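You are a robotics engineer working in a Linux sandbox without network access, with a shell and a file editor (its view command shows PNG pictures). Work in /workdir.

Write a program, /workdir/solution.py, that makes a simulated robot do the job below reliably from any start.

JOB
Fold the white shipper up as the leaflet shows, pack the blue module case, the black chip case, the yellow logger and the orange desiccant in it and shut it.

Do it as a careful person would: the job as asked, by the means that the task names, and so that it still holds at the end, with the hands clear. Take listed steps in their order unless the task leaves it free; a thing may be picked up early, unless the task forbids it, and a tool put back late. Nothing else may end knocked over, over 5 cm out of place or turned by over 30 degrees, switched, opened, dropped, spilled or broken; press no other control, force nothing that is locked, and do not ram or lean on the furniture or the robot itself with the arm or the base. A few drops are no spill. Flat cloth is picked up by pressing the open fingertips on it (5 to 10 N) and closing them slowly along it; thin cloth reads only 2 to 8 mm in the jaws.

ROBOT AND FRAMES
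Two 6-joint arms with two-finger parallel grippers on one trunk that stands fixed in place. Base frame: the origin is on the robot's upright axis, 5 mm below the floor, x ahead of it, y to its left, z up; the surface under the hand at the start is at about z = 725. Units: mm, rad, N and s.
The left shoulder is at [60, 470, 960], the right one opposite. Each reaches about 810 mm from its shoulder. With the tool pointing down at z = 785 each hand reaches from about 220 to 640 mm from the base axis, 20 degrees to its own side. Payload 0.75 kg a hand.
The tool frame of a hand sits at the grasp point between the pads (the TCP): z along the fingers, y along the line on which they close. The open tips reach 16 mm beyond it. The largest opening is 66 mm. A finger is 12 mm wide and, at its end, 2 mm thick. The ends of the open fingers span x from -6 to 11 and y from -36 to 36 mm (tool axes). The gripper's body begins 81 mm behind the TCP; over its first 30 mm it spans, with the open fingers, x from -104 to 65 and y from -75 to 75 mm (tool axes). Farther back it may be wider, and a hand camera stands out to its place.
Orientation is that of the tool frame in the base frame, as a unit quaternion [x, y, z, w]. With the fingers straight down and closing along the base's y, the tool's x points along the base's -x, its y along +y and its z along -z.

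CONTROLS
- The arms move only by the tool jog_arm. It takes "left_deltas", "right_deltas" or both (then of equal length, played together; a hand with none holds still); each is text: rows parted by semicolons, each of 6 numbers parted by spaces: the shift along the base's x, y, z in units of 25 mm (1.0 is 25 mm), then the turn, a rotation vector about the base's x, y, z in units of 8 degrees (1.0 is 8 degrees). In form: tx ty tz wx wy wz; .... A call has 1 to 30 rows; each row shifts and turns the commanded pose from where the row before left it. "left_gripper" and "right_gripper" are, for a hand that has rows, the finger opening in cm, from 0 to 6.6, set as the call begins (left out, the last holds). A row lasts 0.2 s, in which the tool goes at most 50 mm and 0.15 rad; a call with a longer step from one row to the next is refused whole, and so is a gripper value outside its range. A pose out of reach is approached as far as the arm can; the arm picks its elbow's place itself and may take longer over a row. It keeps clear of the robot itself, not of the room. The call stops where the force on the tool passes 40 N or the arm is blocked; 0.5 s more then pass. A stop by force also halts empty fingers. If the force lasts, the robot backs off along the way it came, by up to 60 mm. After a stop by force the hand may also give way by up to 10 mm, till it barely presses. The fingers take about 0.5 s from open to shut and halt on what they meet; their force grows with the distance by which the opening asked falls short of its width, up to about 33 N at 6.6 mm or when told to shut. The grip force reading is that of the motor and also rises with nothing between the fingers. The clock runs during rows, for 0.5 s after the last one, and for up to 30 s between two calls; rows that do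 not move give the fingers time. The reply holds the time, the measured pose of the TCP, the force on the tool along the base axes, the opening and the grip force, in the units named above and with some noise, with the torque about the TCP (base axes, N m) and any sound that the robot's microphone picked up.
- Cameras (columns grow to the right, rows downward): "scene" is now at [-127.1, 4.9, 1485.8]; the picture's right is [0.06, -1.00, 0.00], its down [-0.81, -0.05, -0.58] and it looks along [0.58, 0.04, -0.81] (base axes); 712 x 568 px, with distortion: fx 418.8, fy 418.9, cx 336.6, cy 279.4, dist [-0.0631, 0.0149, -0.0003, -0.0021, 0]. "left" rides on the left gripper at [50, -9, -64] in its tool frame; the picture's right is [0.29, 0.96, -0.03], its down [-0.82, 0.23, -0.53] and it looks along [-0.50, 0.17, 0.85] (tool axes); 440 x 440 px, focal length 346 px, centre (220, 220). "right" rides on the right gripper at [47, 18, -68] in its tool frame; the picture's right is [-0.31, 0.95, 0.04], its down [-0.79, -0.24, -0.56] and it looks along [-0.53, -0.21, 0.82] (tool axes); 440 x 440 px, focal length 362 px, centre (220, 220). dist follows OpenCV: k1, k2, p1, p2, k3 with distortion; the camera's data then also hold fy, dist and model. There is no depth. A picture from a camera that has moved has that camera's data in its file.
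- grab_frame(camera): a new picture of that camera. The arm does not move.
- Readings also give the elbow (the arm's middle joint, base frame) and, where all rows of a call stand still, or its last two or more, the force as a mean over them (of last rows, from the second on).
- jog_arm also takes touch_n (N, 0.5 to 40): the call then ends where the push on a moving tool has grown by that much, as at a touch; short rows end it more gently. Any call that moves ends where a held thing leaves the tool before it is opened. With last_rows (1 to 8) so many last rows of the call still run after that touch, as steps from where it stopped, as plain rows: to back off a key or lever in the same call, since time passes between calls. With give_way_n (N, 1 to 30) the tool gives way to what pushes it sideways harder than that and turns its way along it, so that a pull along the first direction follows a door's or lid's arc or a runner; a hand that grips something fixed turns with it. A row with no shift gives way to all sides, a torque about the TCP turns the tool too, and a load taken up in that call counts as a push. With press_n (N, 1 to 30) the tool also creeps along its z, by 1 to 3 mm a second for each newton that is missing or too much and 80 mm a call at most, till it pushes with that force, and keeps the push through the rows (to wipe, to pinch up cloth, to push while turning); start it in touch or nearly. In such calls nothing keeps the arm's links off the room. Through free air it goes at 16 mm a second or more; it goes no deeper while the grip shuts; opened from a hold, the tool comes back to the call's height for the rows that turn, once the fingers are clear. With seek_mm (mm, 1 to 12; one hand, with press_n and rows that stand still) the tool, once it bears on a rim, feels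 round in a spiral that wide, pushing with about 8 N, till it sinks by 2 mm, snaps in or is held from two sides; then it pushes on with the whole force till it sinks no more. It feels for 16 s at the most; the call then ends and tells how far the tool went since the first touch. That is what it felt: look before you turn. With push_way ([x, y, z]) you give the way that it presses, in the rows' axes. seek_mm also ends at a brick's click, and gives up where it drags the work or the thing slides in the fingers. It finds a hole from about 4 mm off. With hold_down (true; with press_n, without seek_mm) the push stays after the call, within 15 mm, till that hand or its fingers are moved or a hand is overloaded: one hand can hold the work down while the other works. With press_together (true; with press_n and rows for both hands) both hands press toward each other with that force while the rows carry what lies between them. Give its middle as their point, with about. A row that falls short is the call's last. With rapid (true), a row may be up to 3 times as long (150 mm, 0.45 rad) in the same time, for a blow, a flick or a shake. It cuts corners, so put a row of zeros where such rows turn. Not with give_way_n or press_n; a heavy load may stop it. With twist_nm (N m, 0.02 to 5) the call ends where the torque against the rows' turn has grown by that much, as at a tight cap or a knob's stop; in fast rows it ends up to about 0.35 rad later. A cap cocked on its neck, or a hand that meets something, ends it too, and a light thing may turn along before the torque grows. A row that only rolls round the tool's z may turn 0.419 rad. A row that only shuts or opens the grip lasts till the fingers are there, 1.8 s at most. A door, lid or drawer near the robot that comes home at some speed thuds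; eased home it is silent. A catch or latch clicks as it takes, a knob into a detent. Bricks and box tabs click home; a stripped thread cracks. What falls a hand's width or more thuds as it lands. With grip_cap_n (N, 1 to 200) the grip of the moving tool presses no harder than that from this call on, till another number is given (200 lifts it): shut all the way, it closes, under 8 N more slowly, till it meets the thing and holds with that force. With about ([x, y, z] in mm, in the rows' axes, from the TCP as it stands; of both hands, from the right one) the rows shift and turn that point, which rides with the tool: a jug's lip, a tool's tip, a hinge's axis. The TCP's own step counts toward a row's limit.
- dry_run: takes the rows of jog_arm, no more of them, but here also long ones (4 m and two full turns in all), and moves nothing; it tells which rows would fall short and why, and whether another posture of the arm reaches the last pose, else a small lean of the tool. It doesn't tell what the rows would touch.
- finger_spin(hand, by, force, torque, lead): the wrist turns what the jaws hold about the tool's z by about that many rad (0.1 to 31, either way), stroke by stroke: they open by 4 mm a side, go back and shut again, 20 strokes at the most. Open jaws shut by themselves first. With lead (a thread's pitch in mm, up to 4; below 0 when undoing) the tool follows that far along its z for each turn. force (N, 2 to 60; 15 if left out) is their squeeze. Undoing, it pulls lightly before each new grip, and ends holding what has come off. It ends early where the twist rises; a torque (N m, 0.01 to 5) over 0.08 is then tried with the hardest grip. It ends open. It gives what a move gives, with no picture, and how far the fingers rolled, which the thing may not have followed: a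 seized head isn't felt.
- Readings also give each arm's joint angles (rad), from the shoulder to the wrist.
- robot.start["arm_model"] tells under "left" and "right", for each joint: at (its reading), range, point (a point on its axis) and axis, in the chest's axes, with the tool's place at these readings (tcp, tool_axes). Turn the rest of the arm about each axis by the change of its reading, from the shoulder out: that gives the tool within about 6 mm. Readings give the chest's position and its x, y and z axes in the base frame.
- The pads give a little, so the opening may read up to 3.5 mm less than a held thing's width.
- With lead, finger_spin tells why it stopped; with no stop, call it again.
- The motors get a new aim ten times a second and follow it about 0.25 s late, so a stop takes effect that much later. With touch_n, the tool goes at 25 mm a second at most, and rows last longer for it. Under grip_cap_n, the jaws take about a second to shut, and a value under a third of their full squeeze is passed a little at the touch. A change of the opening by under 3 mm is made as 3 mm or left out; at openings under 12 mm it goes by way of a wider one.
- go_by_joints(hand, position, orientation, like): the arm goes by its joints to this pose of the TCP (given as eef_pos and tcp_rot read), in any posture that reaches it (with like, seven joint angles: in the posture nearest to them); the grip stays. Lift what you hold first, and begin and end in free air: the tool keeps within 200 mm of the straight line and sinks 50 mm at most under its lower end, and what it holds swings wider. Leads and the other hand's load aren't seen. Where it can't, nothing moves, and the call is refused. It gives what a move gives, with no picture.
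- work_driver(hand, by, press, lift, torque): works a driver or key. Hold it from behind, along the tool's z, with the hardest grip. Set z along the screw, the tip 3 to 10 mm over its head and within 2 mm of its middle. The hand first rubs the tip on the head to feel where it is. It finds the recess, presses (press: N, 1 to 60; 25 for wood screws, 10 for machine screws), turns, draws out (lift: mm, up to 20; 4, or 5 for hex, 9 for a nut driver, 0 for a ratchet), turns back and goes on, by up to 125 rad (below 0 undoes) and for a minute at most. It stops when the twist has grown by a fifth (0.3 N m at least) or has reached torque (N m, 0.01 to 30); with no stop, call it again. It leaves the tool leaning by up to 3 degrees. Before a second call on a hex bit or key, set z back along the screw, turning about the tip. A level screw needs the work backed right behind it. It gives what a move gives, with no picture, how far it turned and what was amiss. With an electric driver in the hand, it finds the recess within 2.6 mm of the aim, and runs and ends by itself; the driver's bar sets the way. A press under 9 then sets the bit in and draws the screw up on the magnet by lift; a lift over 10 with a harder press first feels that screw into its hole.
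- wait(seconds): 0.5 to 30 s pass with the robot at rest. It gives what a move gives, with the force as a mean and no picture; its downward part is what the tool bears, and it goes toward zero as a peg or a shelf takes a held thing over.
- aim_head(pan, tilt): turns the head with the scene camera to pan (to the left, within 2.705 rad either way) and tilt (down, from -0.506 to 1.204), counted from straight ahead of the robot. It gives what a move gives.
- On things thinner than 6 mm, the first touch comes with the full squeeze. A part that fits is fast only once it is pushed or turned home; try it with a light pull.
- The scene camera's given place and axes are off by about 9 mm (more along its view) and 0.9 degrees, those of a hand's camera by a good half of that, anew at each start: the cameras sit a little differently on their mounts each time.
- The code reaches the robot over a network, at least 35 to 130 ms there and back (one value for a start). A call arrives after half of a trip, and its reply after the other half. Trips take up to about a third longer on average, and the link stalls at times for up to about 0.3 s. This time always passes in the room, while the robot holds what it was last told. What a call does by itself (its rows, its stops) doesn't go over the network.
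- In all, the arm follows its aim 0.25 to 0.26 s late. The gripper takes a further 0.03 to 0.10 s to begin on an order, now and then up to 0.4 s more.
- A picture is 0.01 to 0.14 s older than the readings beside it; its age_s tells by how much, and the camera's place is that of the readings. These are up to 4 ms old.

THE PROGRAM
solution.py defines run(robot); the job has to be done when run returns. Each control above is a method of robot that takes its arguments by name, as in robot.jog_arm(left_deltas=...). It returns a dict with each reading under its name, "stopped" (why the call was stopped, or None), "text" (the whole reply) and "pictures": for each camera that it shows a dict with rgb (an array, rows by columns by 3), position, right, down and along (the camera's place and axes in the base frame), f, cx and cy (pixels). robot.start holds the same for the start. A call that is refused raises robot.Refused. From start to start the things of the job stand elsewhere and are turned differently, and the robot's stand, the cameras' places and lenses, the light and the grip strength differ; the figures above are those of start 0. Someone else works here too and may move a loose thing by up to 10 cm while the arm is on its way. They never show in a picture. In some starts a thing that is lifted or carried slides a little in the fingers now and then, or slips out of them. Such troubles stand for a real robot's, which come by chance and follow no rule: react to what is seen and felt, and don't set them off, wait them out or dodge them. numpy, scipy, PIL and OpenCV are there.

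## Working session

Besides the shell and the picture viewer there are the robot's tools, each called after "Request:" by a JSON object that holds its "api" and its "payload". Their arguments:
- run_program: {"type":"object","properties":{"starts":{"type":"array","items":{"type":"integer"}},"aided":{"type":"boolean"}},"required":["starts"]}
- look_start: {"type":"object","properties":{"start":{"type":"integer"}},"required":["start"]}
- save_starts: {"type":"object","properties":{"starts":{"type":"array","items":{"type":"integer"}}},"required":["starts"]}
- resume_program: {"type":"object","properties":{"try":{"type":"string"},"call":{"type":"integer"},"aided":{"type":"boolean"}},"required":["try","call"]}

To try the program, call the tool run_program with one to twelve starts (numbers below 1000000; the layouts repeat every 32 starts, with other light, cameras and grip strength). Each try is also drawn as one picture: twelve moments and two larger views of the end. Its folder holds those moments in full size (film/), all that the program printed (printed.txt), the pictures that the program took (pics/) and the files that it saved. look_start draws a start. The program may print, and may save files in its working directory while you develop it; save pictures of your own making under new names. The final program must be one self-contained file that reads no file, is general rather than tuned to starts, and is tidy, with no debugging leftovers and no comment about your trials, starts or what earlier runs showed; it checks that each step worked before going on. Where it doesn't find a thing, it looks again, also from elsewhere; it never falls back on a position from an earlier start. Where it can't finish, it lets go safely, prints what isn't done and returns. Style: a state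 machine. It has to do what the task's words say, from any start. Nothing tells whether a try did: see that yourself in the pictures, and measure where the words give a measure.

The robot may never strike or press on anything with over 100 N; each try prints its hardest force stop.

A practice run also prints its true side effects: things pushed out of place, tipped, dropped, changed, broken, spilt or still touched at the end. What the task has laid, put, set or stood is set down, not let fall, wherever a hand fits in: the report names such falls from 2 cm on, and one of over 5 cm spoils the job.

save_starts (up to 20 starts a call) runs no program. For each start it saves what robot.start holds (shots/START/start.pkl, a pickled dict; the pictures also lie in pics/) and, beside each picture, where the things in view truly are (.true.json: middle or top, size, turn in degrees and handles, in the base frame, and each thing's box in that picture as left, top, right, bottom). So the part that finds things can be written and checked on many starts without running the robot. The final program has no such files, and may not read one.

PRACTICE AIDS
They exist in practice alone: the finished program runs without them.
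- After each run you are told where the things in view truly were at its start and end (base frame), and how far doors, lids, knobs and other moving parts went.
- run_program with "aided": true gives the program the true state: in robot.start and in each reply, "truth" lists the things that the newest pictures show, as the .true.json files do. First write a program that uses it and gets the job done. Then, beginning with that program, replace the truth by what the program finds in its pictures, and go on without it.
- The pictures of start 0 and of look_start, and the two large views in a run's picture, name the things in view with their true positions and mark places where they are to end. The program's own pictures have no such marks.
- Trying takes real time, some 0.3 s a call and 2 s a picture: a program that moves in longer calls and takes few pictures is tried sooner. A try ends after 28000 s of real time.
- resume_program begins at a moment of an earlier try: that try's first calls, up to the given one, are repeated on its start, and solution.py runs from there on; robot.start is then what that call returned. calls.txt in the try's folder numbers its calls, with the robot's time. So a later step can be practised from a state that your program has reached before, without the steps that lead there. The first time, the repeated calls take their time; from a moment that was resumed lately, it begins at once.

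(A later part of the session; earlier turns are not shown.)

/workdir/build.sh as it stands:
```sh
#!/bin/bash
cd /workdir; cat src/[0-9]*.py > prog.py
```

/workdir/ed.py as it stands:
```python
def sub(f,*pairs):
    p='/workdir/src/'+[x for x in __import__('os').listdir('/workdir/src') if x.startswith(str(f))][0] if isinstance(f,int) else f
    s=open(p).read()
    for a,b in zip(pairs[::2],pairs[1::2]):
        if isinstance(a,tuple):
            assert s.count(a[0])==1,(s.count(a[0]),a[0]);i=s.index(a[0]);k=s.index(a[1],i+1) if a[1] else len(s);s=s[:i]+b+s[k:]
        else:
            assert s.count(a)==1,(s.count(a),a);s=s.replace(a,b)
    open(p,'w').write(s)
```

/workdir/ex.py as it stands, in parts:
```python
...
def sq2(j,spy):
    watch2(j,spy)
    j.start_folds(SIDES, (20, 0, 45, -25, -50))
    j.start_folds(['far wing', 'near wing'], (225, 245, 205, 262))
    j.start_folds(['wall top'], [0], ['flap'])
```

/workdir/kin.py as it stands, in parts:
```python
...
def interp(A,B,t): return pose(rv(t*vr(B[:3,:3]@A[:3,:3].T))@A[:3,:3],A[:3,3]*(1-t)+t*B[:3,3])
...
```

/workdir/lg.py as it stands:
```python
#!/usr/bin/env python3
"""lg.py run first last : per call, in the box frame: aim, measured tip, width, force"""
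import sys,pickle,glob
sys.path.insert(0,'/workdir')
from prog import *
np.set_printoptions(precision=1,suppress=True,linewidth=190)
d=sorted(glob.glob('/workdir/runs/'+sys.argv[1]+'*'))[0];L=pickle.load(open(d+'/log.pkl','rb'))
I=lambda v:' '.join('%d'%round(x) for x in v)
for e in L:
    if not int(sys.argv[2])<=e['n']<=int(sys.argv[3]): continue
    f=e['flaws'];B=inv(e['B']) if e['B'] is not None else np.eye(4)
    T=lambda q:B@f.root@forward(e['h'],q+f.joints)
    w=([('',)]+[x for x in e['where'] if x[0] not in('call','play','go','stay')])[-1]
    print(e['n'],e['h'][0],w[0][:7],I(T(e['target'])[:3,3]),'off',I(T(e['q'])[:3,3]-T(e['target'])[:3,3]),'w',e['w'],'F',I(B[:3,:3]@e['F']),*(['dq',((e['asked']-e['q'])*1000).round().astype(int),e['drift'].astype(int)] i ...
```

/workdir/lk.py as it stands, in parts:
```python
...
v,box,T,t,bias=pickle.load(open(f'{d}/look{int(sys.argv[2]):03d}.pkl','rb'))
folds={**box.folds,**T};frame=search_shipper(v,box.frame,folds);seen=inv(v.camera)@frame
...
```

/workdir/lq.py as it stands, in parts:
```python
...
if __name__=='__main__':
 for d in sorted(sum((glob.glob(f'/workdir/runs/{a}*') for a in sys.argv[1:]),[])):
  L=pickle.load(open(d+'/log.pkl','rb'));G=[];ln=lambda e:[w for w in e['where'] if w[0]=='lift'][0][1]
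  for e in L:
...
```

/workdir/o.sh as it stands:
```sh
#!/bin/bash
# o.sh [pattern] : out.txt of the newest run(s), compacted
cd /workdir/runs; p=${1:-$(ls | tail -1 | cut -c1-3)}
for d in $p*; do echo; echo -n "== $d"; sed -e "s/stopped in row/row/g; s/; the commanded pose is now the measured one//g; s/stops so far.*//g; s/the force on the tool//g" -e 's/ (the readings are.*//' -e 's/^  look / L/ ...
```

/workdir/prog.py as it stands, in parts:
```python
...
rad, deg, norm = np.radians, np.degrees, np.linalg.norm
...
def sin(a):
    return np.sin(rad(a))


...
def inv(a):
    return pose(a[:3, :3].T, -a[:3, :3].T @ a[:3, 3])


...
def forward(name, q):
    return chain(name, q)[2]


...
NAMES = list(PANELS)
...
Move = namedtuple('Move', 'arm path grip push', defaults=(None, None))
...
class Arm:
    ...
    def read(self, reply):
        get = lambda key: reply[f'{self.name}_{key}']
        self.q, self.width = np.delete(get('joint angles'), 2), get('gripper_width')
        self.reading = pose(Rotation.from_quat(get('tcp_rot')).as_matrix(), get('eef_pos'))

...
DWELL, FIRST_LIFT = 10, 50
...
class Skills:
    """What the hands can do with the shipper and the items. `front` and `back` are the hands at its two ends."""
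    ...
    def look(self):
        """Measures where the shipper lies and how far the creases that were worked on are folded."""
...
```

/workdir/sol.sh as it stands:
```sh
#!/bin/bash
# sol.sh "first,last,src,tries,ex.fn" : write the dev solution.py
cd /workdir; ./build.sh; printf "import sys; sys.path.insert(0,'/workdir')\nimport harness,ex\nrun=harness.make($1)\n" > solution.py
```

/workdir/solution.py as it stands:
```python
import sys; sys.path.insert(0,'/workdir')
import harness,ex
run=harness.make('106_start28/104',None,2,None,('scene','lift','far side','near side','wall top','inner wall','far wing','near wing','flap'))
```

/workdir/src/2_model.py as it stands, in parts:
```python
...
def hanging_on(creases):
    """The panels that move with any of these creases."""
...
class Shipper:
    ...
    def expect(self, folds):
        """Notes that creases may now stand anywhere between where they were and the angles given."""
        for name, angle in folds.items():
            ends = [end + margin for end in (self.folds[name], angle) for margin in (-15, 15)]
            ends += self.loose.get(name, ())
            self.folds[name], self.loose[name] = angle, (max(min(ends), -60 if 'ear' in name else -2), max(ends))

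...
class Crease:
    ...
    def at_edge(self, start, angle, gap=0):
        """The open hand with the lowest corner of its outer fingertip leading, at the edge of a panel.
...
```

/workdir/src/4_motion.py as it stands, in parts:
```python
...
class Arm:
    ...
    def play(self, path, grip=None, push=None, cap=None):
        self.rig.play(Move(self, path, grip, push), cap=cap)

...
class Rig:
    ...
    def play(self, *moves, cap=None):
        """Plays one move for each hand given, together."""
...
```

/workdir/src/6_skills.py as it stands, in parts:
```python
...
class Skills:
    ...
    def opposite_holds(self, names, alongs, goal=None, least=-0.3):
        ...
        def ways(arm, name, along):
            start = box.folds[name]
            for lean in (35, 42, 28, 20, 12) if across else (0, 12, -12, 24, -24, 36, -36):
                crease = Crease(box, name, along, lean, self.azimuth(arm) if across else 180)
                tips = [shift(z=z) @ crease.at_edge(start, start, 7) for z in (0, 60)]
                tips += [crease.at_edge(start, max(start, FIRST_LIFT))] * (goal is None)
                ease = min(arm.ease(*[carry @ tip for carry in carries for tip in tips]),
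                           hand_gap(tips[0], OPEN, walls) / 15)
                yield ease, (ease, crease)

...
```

```bash
cd /workdir && export OMP_NUM_THREADS=1 OPENBLAS_NUM_THREADS=1 && python3 - <<'E'
from ed import sub
sub(6,"(35, 42, 28, 20, 12) if across","(45, 48, 38, 30) if across",
"[crease.at_edge(start, max(start, FIRST_LIFT))] * (goal is None)","[crease.at_edge(start, max(start, angle)) for angle in (25, FIRST_LIFT) if goal is None]")
sub(7,"(225, 245, 205, 262)","(205, 194)")
sub('ex.py',"(225, 245, 205, 262)","(205, 194)")
E
./build.sh; python3 mock.py | cut -c1-150 | grep -v "^[0-9]* 419,-*57\( [a-z]*\)*$" | head -8; ./sol.sh "'106_start28/104',None,2,None,('scene','lift','far side','near side','wall top','inner wall','far wing','near wing','flap')"
```

```text
(no output)
```

Request:
{"api": "resume_program", "payload": {"try": "106_start28", "call": 104, "aided": true}}

```text
start 28: the program ran to its end; ended at 1425 s after 498 calls; force stops 0; side effects: none; picture: runs/110_start28/film.png
truly, at the start (base frame, mm): white shipper middle [392.0, -98.0, 719.0], turned 176.0 degrees; blue module case middle [408.0, -509.0, 725.0], turned 18.0 degrees; white shipper inside top [392.0, -100.0, 720.0], turned 176.0 degrees; black chip case middle [249.0, -550.0, 727.0], turned -149.0 degrees; yellow logger middle [555.0, 170.0, 727.0], turned 21.0 degrees; orange desiccant middle [337.0, 196.0, 727.0], turned 62.0 degrees; white shipper front wall middle [400.0, 13.0, 719.0], turned to -0.0 degrees (shut 90.0, open 0.0); white shipper wall top middle [401.0, 41.0, 719.0], turned to -0.0 degrees (shut 90.0, open 0.0); white shipper inner wall middle [403.0, 68.0, 719.0], turned to -0.0 degrees (shut 90.0, open 0.0);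 white shipper right front ear middle [274.0, 22.0, 719.0], turned to -0.0 degrees (shut 90.0, open 0.0); white shipper right side middle [267.0, -90.0, 719.0], turned to 0.0 degrees (shut 90.0, open 0.0); white shipper left front ear middle [525.0, 6.0, 719.0], turned to -0.0 degrees (shut 90.0, open 0.0); white shipper lid middle [379.0, -315.0, 719.0], turned to 0.0 degrees (shut 90.0, open 0.0); white shipper lid flap middle [372.0, -416.0, 719.0], turned to 0.0 degrees (shut 90.0, open 0.0); white shipper back wall middle [385.0, -209.0, 719.0], turned to -0.0 degrees (shut 90.0, open 0.0); white shipper left side middle [518.0, -106.0, 719.0], turned to 0.0 degrees (shut 90.0, open 0.0)
truly, at the end (base frame, mm): 
truly, parts that move: white shipper front wall turns from 90 (shut) to 0 (open) degrees: -0 at the start, -0.3 to 90.5 on the way, 89.4 at the end; white shipper wall top turns from 90 (shut) to 0 (open) degrees: -0 at the start, -0 to 92.7 on the way, 92.6 at the end; white shipper inner wall turns from 90 (shut) to 0 (open) degrees: -0 at the start, -0 to 109.6 on the way, 86.6 at the end; white shipper right front ear turns from 90 (shut) to 0 (open) degrees: -0 at the start, -27.9 to 135.6 on the way, 89.6 at the end; white shipper right side turns from 90 (shut) to 0 (open) degrees: 0 at the start, 0 to 146.5 on the way, 89.6 at the end; white shipper left front ear turns from 90 (shut) to 0 (open) degrees: -0 at the start, -72.9 to -0 on the way, -66.8 at the end; white shipper lid turns from 90 (shut) to 0 (open) degrees: 0 at the start, -2.6 to 93.9 on the way, 93.9 at the end; white shipper lid flap turns from 90 (shut) to 0 (open) degrees: 0 at the start, 0 to 115.3 on the way, 86 at the end
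```

```bash
cd /workdir && ./o.sh | cut -c1-600
```

```text
== 110_start28
104 sides: |  pk 113 -0 0 -0 - 0 0 - |  pk 115 20 21 -0 - 0 - - |  pk 117 37 43 -0 - 0 - - | L122 fs=19 ns=25/28 | L155 fs=95/95 ffe=-11/-41 fbe=-16/-41 ns=92/87 nfe=-13/-13 nbe=-14/-13
155 ears: | L169 fs=82/83 ffe=96/-39 fbe=-16/-41 ns=86/82 nfe=81/80 | L192 fs=82/83 ffe=96/-41 fbe=89/-41 ns=85/80 nbe=88/88
195 front_wall: |  pk 204 83 - -0 -0 0 0 -0 |  pk 206 83 - 9 8 0 0 -0 |  pk 208 83 - 15 14 0 0 -0 | L213 wt=1/1 ffe=96/-41 |  pk 222 84 - 1 1 0 0 -0 |  pk 224 84 - 8 8 0 0 -0 |  pk 226 84 - 14 14 0 0 -0 | L231 wt=1/1 ffe=96/-41 |  pk 240 84 - 0 1 0 0 -0 |  pk 242 84 - 10 9 0 0 -0 |  pk 244 84 - 17 14 0 0 -0 | L249 wt=15/12 ffe=96/-41 | L264 fw=52/50 wt=30/45 iw=21/5 fbe=89/-41
264 lock: |  !! 276 [row 3 left hand: the held thing left the tool] |  SETBACK 283 the inner wall does not go down [lock, 1605]
286 recover: | L300 fw=89 wt=58 iw=91 fs=76 ffe=96 ns=91 nfe=89
300 clear:
301 square: | L312 wt=58/70 iw=91/108 ffe=96/-48 ns=93/89
312 lock: |  !! 336 [heard: click, click]
344 wings: |  pk 353 83 89 - 95 0 1 0 |  pk 355 83 89 - - 21 20 0 |  pk 357 83 89 - - 51 22 0 | L362 ffe=90/-60 fw=30/30 nw=10/10 |  pk 371 83 89 - 95 31 10 0 |  pk 373 83 89 - - 45 24 0 |  pk 375 83 89 - - 57 27 0 | L380 0.82 ffe=90/-60 fw=33/32 nw=12/13 |  pk 389 83 89 - 95 36 12 0 |  pk 391 83 89 - - 48 27 0 |  pk 393 83 89 - - 58 38 0 | L398 0.80 ffe=90/-60 fw=36/33 nw=19/20 |  pk 407 83 89 84 95 33 - -0 |  pk 409 83 89 84 95 33 - 17 |  pk 411 83 89 84 95 33 - 15 | L416 f=7/5 ffe=90/-60 |  pk 425 83 89 84 95 33 - 4 |  pk 427 83 89 84 95 33 - 19 |  pk 429 83 89 84 95 33 - 42 | L434 0.82 f=2
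470 back_wall: | L486 bw=13/13 l=-1 ffe=90/-62 fbe=89/-33 | L497 bw=28 l=0/-2 f=76/54
497 clear:
497 square: | L508 0.81 iw=102/86 f=76/54 ns=95 | L517 0.80 iw=102/86 f=76/54 fs=87
517 pack: |  item 521 blue  [ 399. -514.] err [-8.9 -5.4] 0 [-2.6  2. ] |  item 534 orang [545. 429.] err [ 5.1 -8.6] -60 [-0.8 -0.9] |  item 547 black [ 240. -554.] err [-8.7 -3.8] -1 [1.  3.5] |  item 549 black [ 241. -555.] err [-8.3 -4.9] -1 [1.2 4.1] |  item 562 yello [421. 430.] err [ 4.7 -5.8] 0 [-1.8  0.9]
573 shut: |  SETBACK 599 the lid does not stay down [shut, 1743]
```

```bash
cd /workdir && ./lg.py 110 130 153 | grep " l \(bend\|land\)" | cut -c1-90; sed -n '/^class View/,/^def lid_is_down/p' src/3_vision.py
```

```text
130 l land 126 -20 11 off -1 3 1 w 66.0 F -7 -4 3
131 l bend 36 -20 26 off 12 -1 12 w 66.0 F 2 0 6
132 l bend 36 -20 26 off 8 -1 7 w 66.0 F 3 0 8
133 l bend 29 -19 19 off 13 -2 10 w 66.0 F 6 2 10
134 l bend 24 -18 16 off 16 -3 12 w 66.0 F 5 1 11
135 l bend 20 -17 14 off 20 -4 14 w 66.0 F 9 3 10
136 l bend 17 -16 12 off 22 -5 14 w 66.0 F 12 4 9
137 l bend 14 -15 12 off 23 -6 16 w 66.0 F 13 4 1
138 l bend 13 -14 10 off 24 -7 17 w 66.0 F 3 -4 16
139 l bend 13 -13 9 off 24 -9 17 w 66.0 F -2 -8 18
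141 l bend 80 -20 42 off -1 1 2 w 66.0 F -7 -5 3
144 l land -124 -20 14 off -1 2 0 w 66.0 F -1 -2 5
145 l bend -36 -20 26 off -8 6 4 w 66.0 F -9 -7 10
146 l bend -29 -25 22 off -13 12 5 w 66.0 F -11 -5 12
147 l bend -23 -31 21 off -19 18 7 w 66.0 F -10 -2 12
148 l bend -18 -37 19 off -25 24 7 w 66.0 F -11 2 11
149 l bend -12 -43 19 off -29 30 8 w 66.0 F -11 5 11
150 l bend -7 -50 18 off -34 35 8 w 66.0 F -12 7 10
152 l bend -80 -20 42 off -2 1 0 w 66.0 F 5 3 -5
class View:
    """A picture, the pose of its camera and the part of it that the robot does not cover."""

    def __init__(self, picture, camera, parts=()):
        self.rgb, self.camera = np.asarray(picture['rgb']), camera
        self.focal = np.array([picture['f'], picture.get('fy') or picture['f']])
        self.centre = np.array([picture['cx'], picture['cy']]) - 0.5
        self.lens = np.array(picture.get('dist', np.zeros(5)), float)
        self.gray = cv2.GaussianBlur(self.rgb.min(2).astype(np.float32), (0, 0), 0.6) + 5
        free = np.zeros(self.gray.shape, np.uint8)
        free[4:-4, 4:-4] = 1
        for part in parts:
            points = apply(inv(camera), part)
            ahead = points[points[:, 2] > 10]
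            if len(ahead) > 2:
                cv2.fillConvexPoly(free, cv2.convexHull(self.pixels(ahead).astype(np.int32)), 0)
        self.free = free > 0

    def pixels(self, points):
        """Where points of the camera's frame show."""
        x, y = np.moveaxis(points[..., :2] / np.maximum(points[..., 2:], 1), -1, 0)
        if self.lens.any():
            k1, k2, p1, p2, k3 = self.lens
            x, y = x.clip(-2, 2), y.clip(-2, 2)
            r = np.minimum(x * x + y * y, 3)
            x, y = x * k + 2 * p1 * x * y + p2 * (r + 2 * x * x), y * k + 2 * p2 * x * y + p1 * (r + 2 * y * y)
        return np.stack([x, y], -1) * self.focal + self.centre

    def cells(self, pixels):
        rows, columns = self.gray.shape
        whole = np.rint(pixels).astype(int)
        return whole[..., 1].clip(0, rows - 1), whole[..., 0].clip(0, columns - 1)

    def edges(self, seen, folds, only=NAMES):
        """The shipper's borders, where `seen` is its pose in the camera's frame."""
        return shipper_edges(folds, inv(seen)[:3, 3], self.focal[0], only)

    def best(self, candidates, edges, play):
        """The candidate for `seen` that has most card inside the outline and table outside it."""
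        some = np.flatnonzero(edges.step)[::3]
        band = np.array([edges.place[some] + s * play * edges.across[some] for s in (-1, 1)]).reshape(-1, 3)
        level, scores = np.log(cv2.GaussianBlur(self.gray, (0, 0), 1.5)), []
        for batch in np.array_split(candidates, len(candidates) // 1000 + 1):
            cells = self.cells(self.pixels(band @ batch[:, :3, :3].transpose(0, 2, 1) + batch[:, None, :3, 3]))
            inside, outside = np.split(level[cells], 2, 1)
            free = np.logical_and(*np.split(self.free[cells], 2, 1))
            scores.append(((inside - outside).clip(-0.2, 0.35) * free).sum(1))
        return candidates[np.concatenate(scores).argmax()]

    def match(self, seen, edges, reach):
        """For each border point: the edge's pixel, its normal, how clear it is, whether it is in view."""
        at = self.pixels(apply(seen, edges.place))
        normal = unit(self.pixels(apply(seen, edges.place + edges.across)) - at)
        offsets = np.arange(-reach, reach + 0.01, 0.2)
        gray = []
        for side in (-1, 0, 1):
            p = at[:, None] + (offsets + side * edges.breadth[:, None])[..., None] * normal[:, None]
            gray.append(map_coordinates(self.gray, [p[..., 1], p[..., 0]], order=3, prefilter=False))
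        inner, middle, outer = gray
        groove = (inner + outer) / 2 - middle - 0.3 * np.abs(inner - outer)
        strength = np.where(edges.step[:, None], inner - outer, np.maximum(groove, 0.4 * (outer - inner)))
        peak = (strength * (1 - 0.3 * (offsets / max(reach, 5)) ** 2)).argmax(1)
        found = at + offsets[peak][:, None] * normal
        shown = self.free[self.cells(at)] & self.free[self.cells(found)]
        clear = strength.max(1) / (middle.max(1) + 1) / np.where(edges.step, 0.07, 0.035)
        return found, normal, clear * (shown & (peak > 0) & (peak < len(offsets) - 1)), shown

    def misfit(self, seen, edges, reach):
        """A function of `seen` and the folds: the borders' distances from the edges found near them."""
        found, normal, clear, _ = self.match(seen, edges, reach)
        good = clear > 1

        def distances(other, folds=None):
            place = edges.place if folds is None else folded(folds, edges.panel, edges.flat)
            return ((self.pixels(apply(other, place[good])) - found[good]) * normal[good]).sum(1)
        return distances

    def support(self, seen, folds, only=NAMES, reach=1.4, full=1):
        """How many border points lie on an edge, faint ones counting less, and how many are in view."""
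        clear, shown = self.match(seen, self.edges(seen, folds, only), reach)[2:]
        return np.minimum(clear[clear > 1] / full, 1).sum(), shown.sum()

    def from_above(self, image, middle, span, height, scale):
        """An image of this view, laid out on a level plane: rows along x, columns along y."""
        x, y = np.meshgrid(*[np.arange(m - s, m + s, scale) for m, s in zip(middle, span)], indexing='ij')
        at = self.pixels(apply(inv(self.camera), np.stack([x, y, x * 0 + height], -1))).astype(np.float32)
        return cv2.remap(image, at[..., 0], at[..., 1], cv2.INTER_LINEAR)


def solve(residuals, start, noise):
    """A robust fit of unknowns that are each expected within 1 of zero."""
    def cost(x):
        r = residuals(x) / noise
        return np.r_[np.sign(r) * np.sqrt(np.log1p(r * r)), x]
    return least_squares(cost, start, method='lm', xtol=1e-4, ftol=1e-5).x


def slides(xs, ys, yaws):
    """Every combination of shifts and turns in the table's plane."""
    grid = corners(xs, ys, rad(yaws))
    out = np.tile(np.eye(4), (len(grid), 1, 1))
    out[:, :3, :3], out[:, :2, 3] = turn(grid * [0, 0, 1]), grid[:, :2]
    return out


def around(half, step):
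    return np.arange(-half, half + step / 2, step)


def fit_shipper(view, frame, folds, loose=(), only=NAMES):
    """Refines the shipper's place on the table and the angles of the loose creases."""
    def state(x):
        angles = {name: folds[name] + 5 * d for name, d in zip(loose, x[3:])}
        return frame @ pose(rz(0.04 * x[2]), [8 * x[0], 8 * x[1], 0]), {**folds, **angles}

    def seen(x):
        placed, angles = state(x)
        return inv(view.camera) @ placed, angles

    x = np.zeros(3 + len(loose))
    for reach in (2, 1.4) if loose else (4, 2, 1.4):
        distances = view.misfit(seen(x)[0], view.edges(*seen(x), only), reach)
        x = solve(lambda x: distances(*seen(x)), x, reach / 3)
    return state(x)


def search_shipper(view, frame, folds, span=None, yaws=around(42, 6), only=NAMES):
    """Looks for the shipper round a place: roughly over a span, if one is given, and then finely."""
    seen = inv(view.camera) @ frame
    if span:
        seen = view.best(seen @ slides(around(span[0], 14), around(span[1], 14), yaws),
                         view.edges(seen, folds, only), 14)
    seen = view.best(seen @ slides(around(16, 4), around(16, 4), around(6, 1)), view.edges(seen, folds, only), 5)
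    return fit_shipper(view, view.camera @ seen, folds, only=only)[0]


def find_fold(view, frame, folds, name, limits, only):
    """The angle of one crease at which the borders of the panels given lie best on edges."""
    angles = np.arange(*limits, 2.0)
    found, shown = np.transpose([view.support(inv(view.camera) @ frame, {**folds, name: angle}, only, 1.2, 4)
                                 for angle in angles])
    return angles[np.argmax((found - 0.3 * shown) / (shown.max() + 12) - np.abs(angles - folds[name]) / 600)]


def measure_shipper(view, frame, folds, limits):
    """The share of its borders that lie on edges, the shipper's place and its folds, each within its limits."""
    loose, folds = [name for name in NAMES if name in limits], dict(folds)
    for k, name in enumerate(loose):
        known = [panel for panel in hanging_on([name]) if panel not in hanging_on(loose[k + 1:])]
        folds[name] = find_fold(view, frame, folds, name, limits[name], known + [PANELS[name].parent])
    frame, folds = fit_shipper(view, frame, folds, loose)
    found, shown = view.support(inv(view.camera) @ frame, folds)
    return found / max(shown, 50), frame, folds


def lid_is_down(view, frame):
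```

```bash
cd /workdir && export OMP_NUM_THREADS=1 OPENBLAS_NUM_THREADS=1 && cat > t9.py <<'E'
import pickle,glob,re,sys
from prog import *
for d in sorted(sum((glob.glob(f'runs/{a}*') for a in sys.argv[1:]),[])):
    try: L=pickle.load(open(d+'/log.pkl','rb'))
    except Exception: continue
    G=[];prev=None
    for e in L:
        w=[x[0] for x in e['where']]
        if 'sides' in w and 'bend' in w:
            f=e['flaws'];T=lambda q:(inv(e['B'])@f.root@forward(e['h'],q+f.joints))[:3,3];p,t=T(e['q']),T(e['target'])
            if abs(t[0])<50:
                if prev is None or e['n']!=prev+1: G.append([e['n'],'fs' if t[0]>0 else 'ns',t])
                prev=e['n'];G[-1].append('%.0f@%.0f'%(deg(np.arctan2(p[2]-5.5,abs(p[0])+33-101.5)),norm((t-G[-1][2])[[0,2]])))
    out=open(d+'/out.txt').read()
    for g in G[:2]:
        m=[(int(n),l) for n,l in re.findall(r'look (\d+)(.*)',out) if int(n)>g[0]]
        if m: print(d[5:].replace('start',''),g[1],*g[3:][-6:],'->',*re.findall(rf' (?:{g[1]}|{g[1][0]}fe)=(\S+)',m[0][1]))
E
python3 t9.py 087 091 095 104 110
```

```text
087_1 fs 129@17 132@23 136@28 138@31 138@33 139@36 -> 86/86 -14/-13
087_1 ns 132@7 132@12 133@17 135@22 136@25 136@28 -> 87/89 -19/-20
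087_2 fs 120@0 123@11 128@20 128@27 131@34 133@39 -> 85/85 -7/-7
087_2 ns 134@12 135@17 135@21 135@25 136@29 137@32 -> 91/92 -31/-33
091_10 fs 129@0 135@11 136@19 138@27 137@34 141@41 -> 87/85 -8/-8
091_10 ns 144@15 144@19 144@24 143@29 144@34 145@38 -> 92/88 -18/-18
091_3 fs 116@0 122@0 135@15 136@24 136@32 141@39 -> 88/87 -14/-13
091_3 ns 140@8 141@14 142@18 141@23 143@29 144@33 -> 92/88 -14/-14
091_39 fs 128@0 133@12 135@22 139@29 143@35 143@39 -> 86/86 -12/-11
091_39 ns 134@0 138@9 138@17 139@24 140@31 143@38 -> 94/88 -18/-17
091_4 fs 132@0 134@10 136@18 138@26 138@32 141@38 -> 85/85 -7/-7
091_4 ns 140@9 143@14 143@19 143@24 143@29 145@32 -> 93/88 -15/-13
095_4 fs 129@0 133@12 136@22 138@29 143@35 144@39 -> 86/87 -13/-12
095_4 ns 133@0 137@10 139@18 139@25 142@32 144@38 -> 84/80 -29/-28
104_10 fs 130@0 135@10 139@18 139@25 145@30 146@32 -> 96/94 -37/-38
104_10 ns 140@8 141@14 142@20 144@26 143@31 144@36 -> 91/87 -14/-13
104_5 fs 128@0 135@12 135@20 140@28 141@33 141@39 -> 86/86 -10/-10
104_5 ns 140@8 141@14 144@19 143@24 144@29 145@32 -> 91/87 -13/-13
110_28 fs 141@16 142@20 145@24 144@26 146@28 148@29 -> 95/95 -11/-41
110_28 ns 135@0 139@8 140@14 141@20 142@25 143@30 -> 92/87 -13/-13
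```

```bash
cd /workdir && export OMP_NUM_THREADS=1 OPENBLAS_NUM_THREADS=1 && python3 - <<'E'
from ed import sub
sub(2,"def expect(self, folds):","def expect(self, folds, margin=15):",
"ends = [end + margin for end in (self.folds[name], angle) for margin in (-15, 15)]\n            ends += self.loose.get(name, ())",
"ends = [self.folds[name] - 15, self.folds[name] + 15, angle - margin, angle + margin, *self.loose.get(name, ())]",
"        self.length = ((edge.outline - panel.hinge) @ self.out[:2]).max()\n",
"        self.length = ((edge.outline - panel.hinge) @ self.out[:2]).max()\n        self.stages = (25, 50) if panel.out % 180 == 0 else (37, 60)\n",
"self.length * sin(25))","self.length * sin(self.stages[0]))",
"At first the hand rolls","In the first stage the hand rolls")
sub(6,"DWELL, FIRST_LIFT = 10, 50","DWELL = 10","for angle in (25, FIRST_LIFT) if","for angle in crease.stages if",
("            self.box.expect({name: max(self.box.folds[name], 22)","                self.rig.play(*moves, *[Move(arm, [arm.aim], push=moves"),
"""            self.box.expect({name: max(self.box.folds[name], 22) for name in names}, margin=38)
            for shares in np.split(np.linspace(0, 1, 29)[1:], 2):
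                moves = []
                for arm, start in starts.items():
                    crease = holds[arm]
                    angles = start + shares * max(crease.stages[1] - start, 0)
                    push = crease.push(np.interp(angles[-1], crease.stages, (force, 9)), angles[-1])
                    moves.append(Move(arm, [felt[arm] @ crease.at_edge(start, a) for a in angles], push=push))
""")
sub(7,"self.box.expect({ear: min(0, 135 - most) for ear in hanging_on([name])[1:]})","self.box.expect(dict.fromkeys(hanging_on([name])[1:], -15), margin=40)")
E
./build.sh; python3 mock.py | cut -c1-150 | grep -v "^[0-9]* 419,-*57\( [a-z]*\)*$" | head -8; cat ev.py; cat lk.py
```

```text
#!/usr/bin/env python3
"""ev.py globs : re-run look() on saved looks; print those whose folds differ from the truth"""
import sys,pickle,glob,os,types
os.environ['OMP_NUM_THREADS']=os.environ['OPENBLAS_NUM_THREADS']='1'
sys.path.insert(0,'/workdir')
from prog import *
from multiprocessing import Pool
def one(f):
    v,box,T,t,bias=pickle.load(open(f,'rb'));loose=set(box.loose)
    P=float(os.environ.get('P',0));r=np.random.default_rng(len(f)+int(f[-7:-4])).uniform(-1,1,3);box.frame=box.frame@pose(rz(r[2]*min(P/140,.5)),[*r[:2]*P,0])
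    if not loose and not P: return None
    j=Skills.__new__(Skills);j.box=box;j.rig=types.SimpleNamespace(scene=lambda:v);j.items={};j.packed=[]
    try: box.loose=box.loose if isinstance(box.loose,dict) else {n:(max(-60 if 'ear' in n else -2,box.folds[n]-(15 if 'side' in n and box.folds[n]>75 else 95)),box.folds[n]+15) for n in box.loose};j.look();s='%.2f'%np.divide(*v.support(inv(v.camera)@box.frame,box.folds))
    except Setback as e: s=str(e)
    e=norm(box.frame[:2,3]-t['centre'][:2]-bias) if t else 0
    bad=[f"{''.join(w[0] for w in n.split())}={box.folds[n]:.0f}/{T[n]:.0f}" for n in NAMES if n in loose and n in T and abs(box.folds[n]-T[n])>5]
    return f"{f[14:]} {s} e={e:.1f} {' '.join(bad)}" if bad or e>3 or len(s)>4 else ''
with Pool(os.cpu_count()) as p: R=[r for r in p.map(one,sorted(sum((glob.glob(f'/workdir/runs/{g}*/look*.pkl') for g in sys.argv[1:]),[]))) if r is not None]
print(*filter(None,R),len(R),sep='\n')
#!/usr/bin/env python3
"""lk.py run call [name] : overlay of true-fold edges on a look; score curve of one fold"""
import sys,pickle,glob
sys.path.insert(0,'/workdir')
from prog import *
np.set_printoptions(precision=2,suppress=True,linewidth=190)
d=sorted(glob.glob('/workdir/runs/'+sys.argv[1]+'*'))[0]
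v,box,T,t,bias=pickle.load(open(f'{d}/look{int(sys.argv[2]):03d}.pkl','rb'))
folds={**box.folds,**T};frame=search_shipper(v,box.frame,folds);seen=inv(v.camera)@frame
e=v.edges(seen,folds);found,normal,good,shown=v.match(seen,e,1.4);u=v.pixels(apply(seen,[0,40,20])).astype(int);o=u-[125,85];K=5
im=cv2.resize(v.rgb[o[1]:o[1]+165,o[0]:o[0]+250,::-1],None,fx=K,fy=K,interpolation=cv2.INTER_CUBIC)
for p,g,s,st in zip(v.pixels(apply(seen,e.place)),good,shown,e.step):
    if s: cv2.circle(im,tuple(((p-o+.5)*K).astype(int)),1,((0,255,0) if st else (255,128,0)) if g>1 else (0,0,255),-1)
cv2.imwrite('/workdir/v/a.png',im)
print('loose',{n:(round(box.folds[n]),T.get(n)) for n in box.loose})
for name in sys.argv[3:]:
    print(name,*[f'{a}:%d/%d'%v.support(seen,{**folds,name:a},[name],1.0) for a in range(0,130,5)])
```

```bash
cd /workdir && export OMP_NUM_THREADS=1 OPENBLAS_NUM_THREADS=1 && python3 - <<'E'
import pickle,types
from prog import *
v,box,T,t,bias=pickle.load(open('runs/110_start28/look155.pkl','rb'))
E=[n for n in NAMES if 'ear ' in n+' ' and n.endswith(' ear')]
box.expect(dict.fromkeys(E,-15),margin=40)
j=Skills.__new__(Skills);j.box=box;j.rig=types.SimpleNamespace(scene=lambda:v);j.look();print([(round(box.folds[n]),T.get(n)) for n in E])
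E
./sol.sh "None,None,3"
```

```text
[(-41, -40.8), (-15, -40.8), (-13, -13.3), (-14, -13.3)]
```

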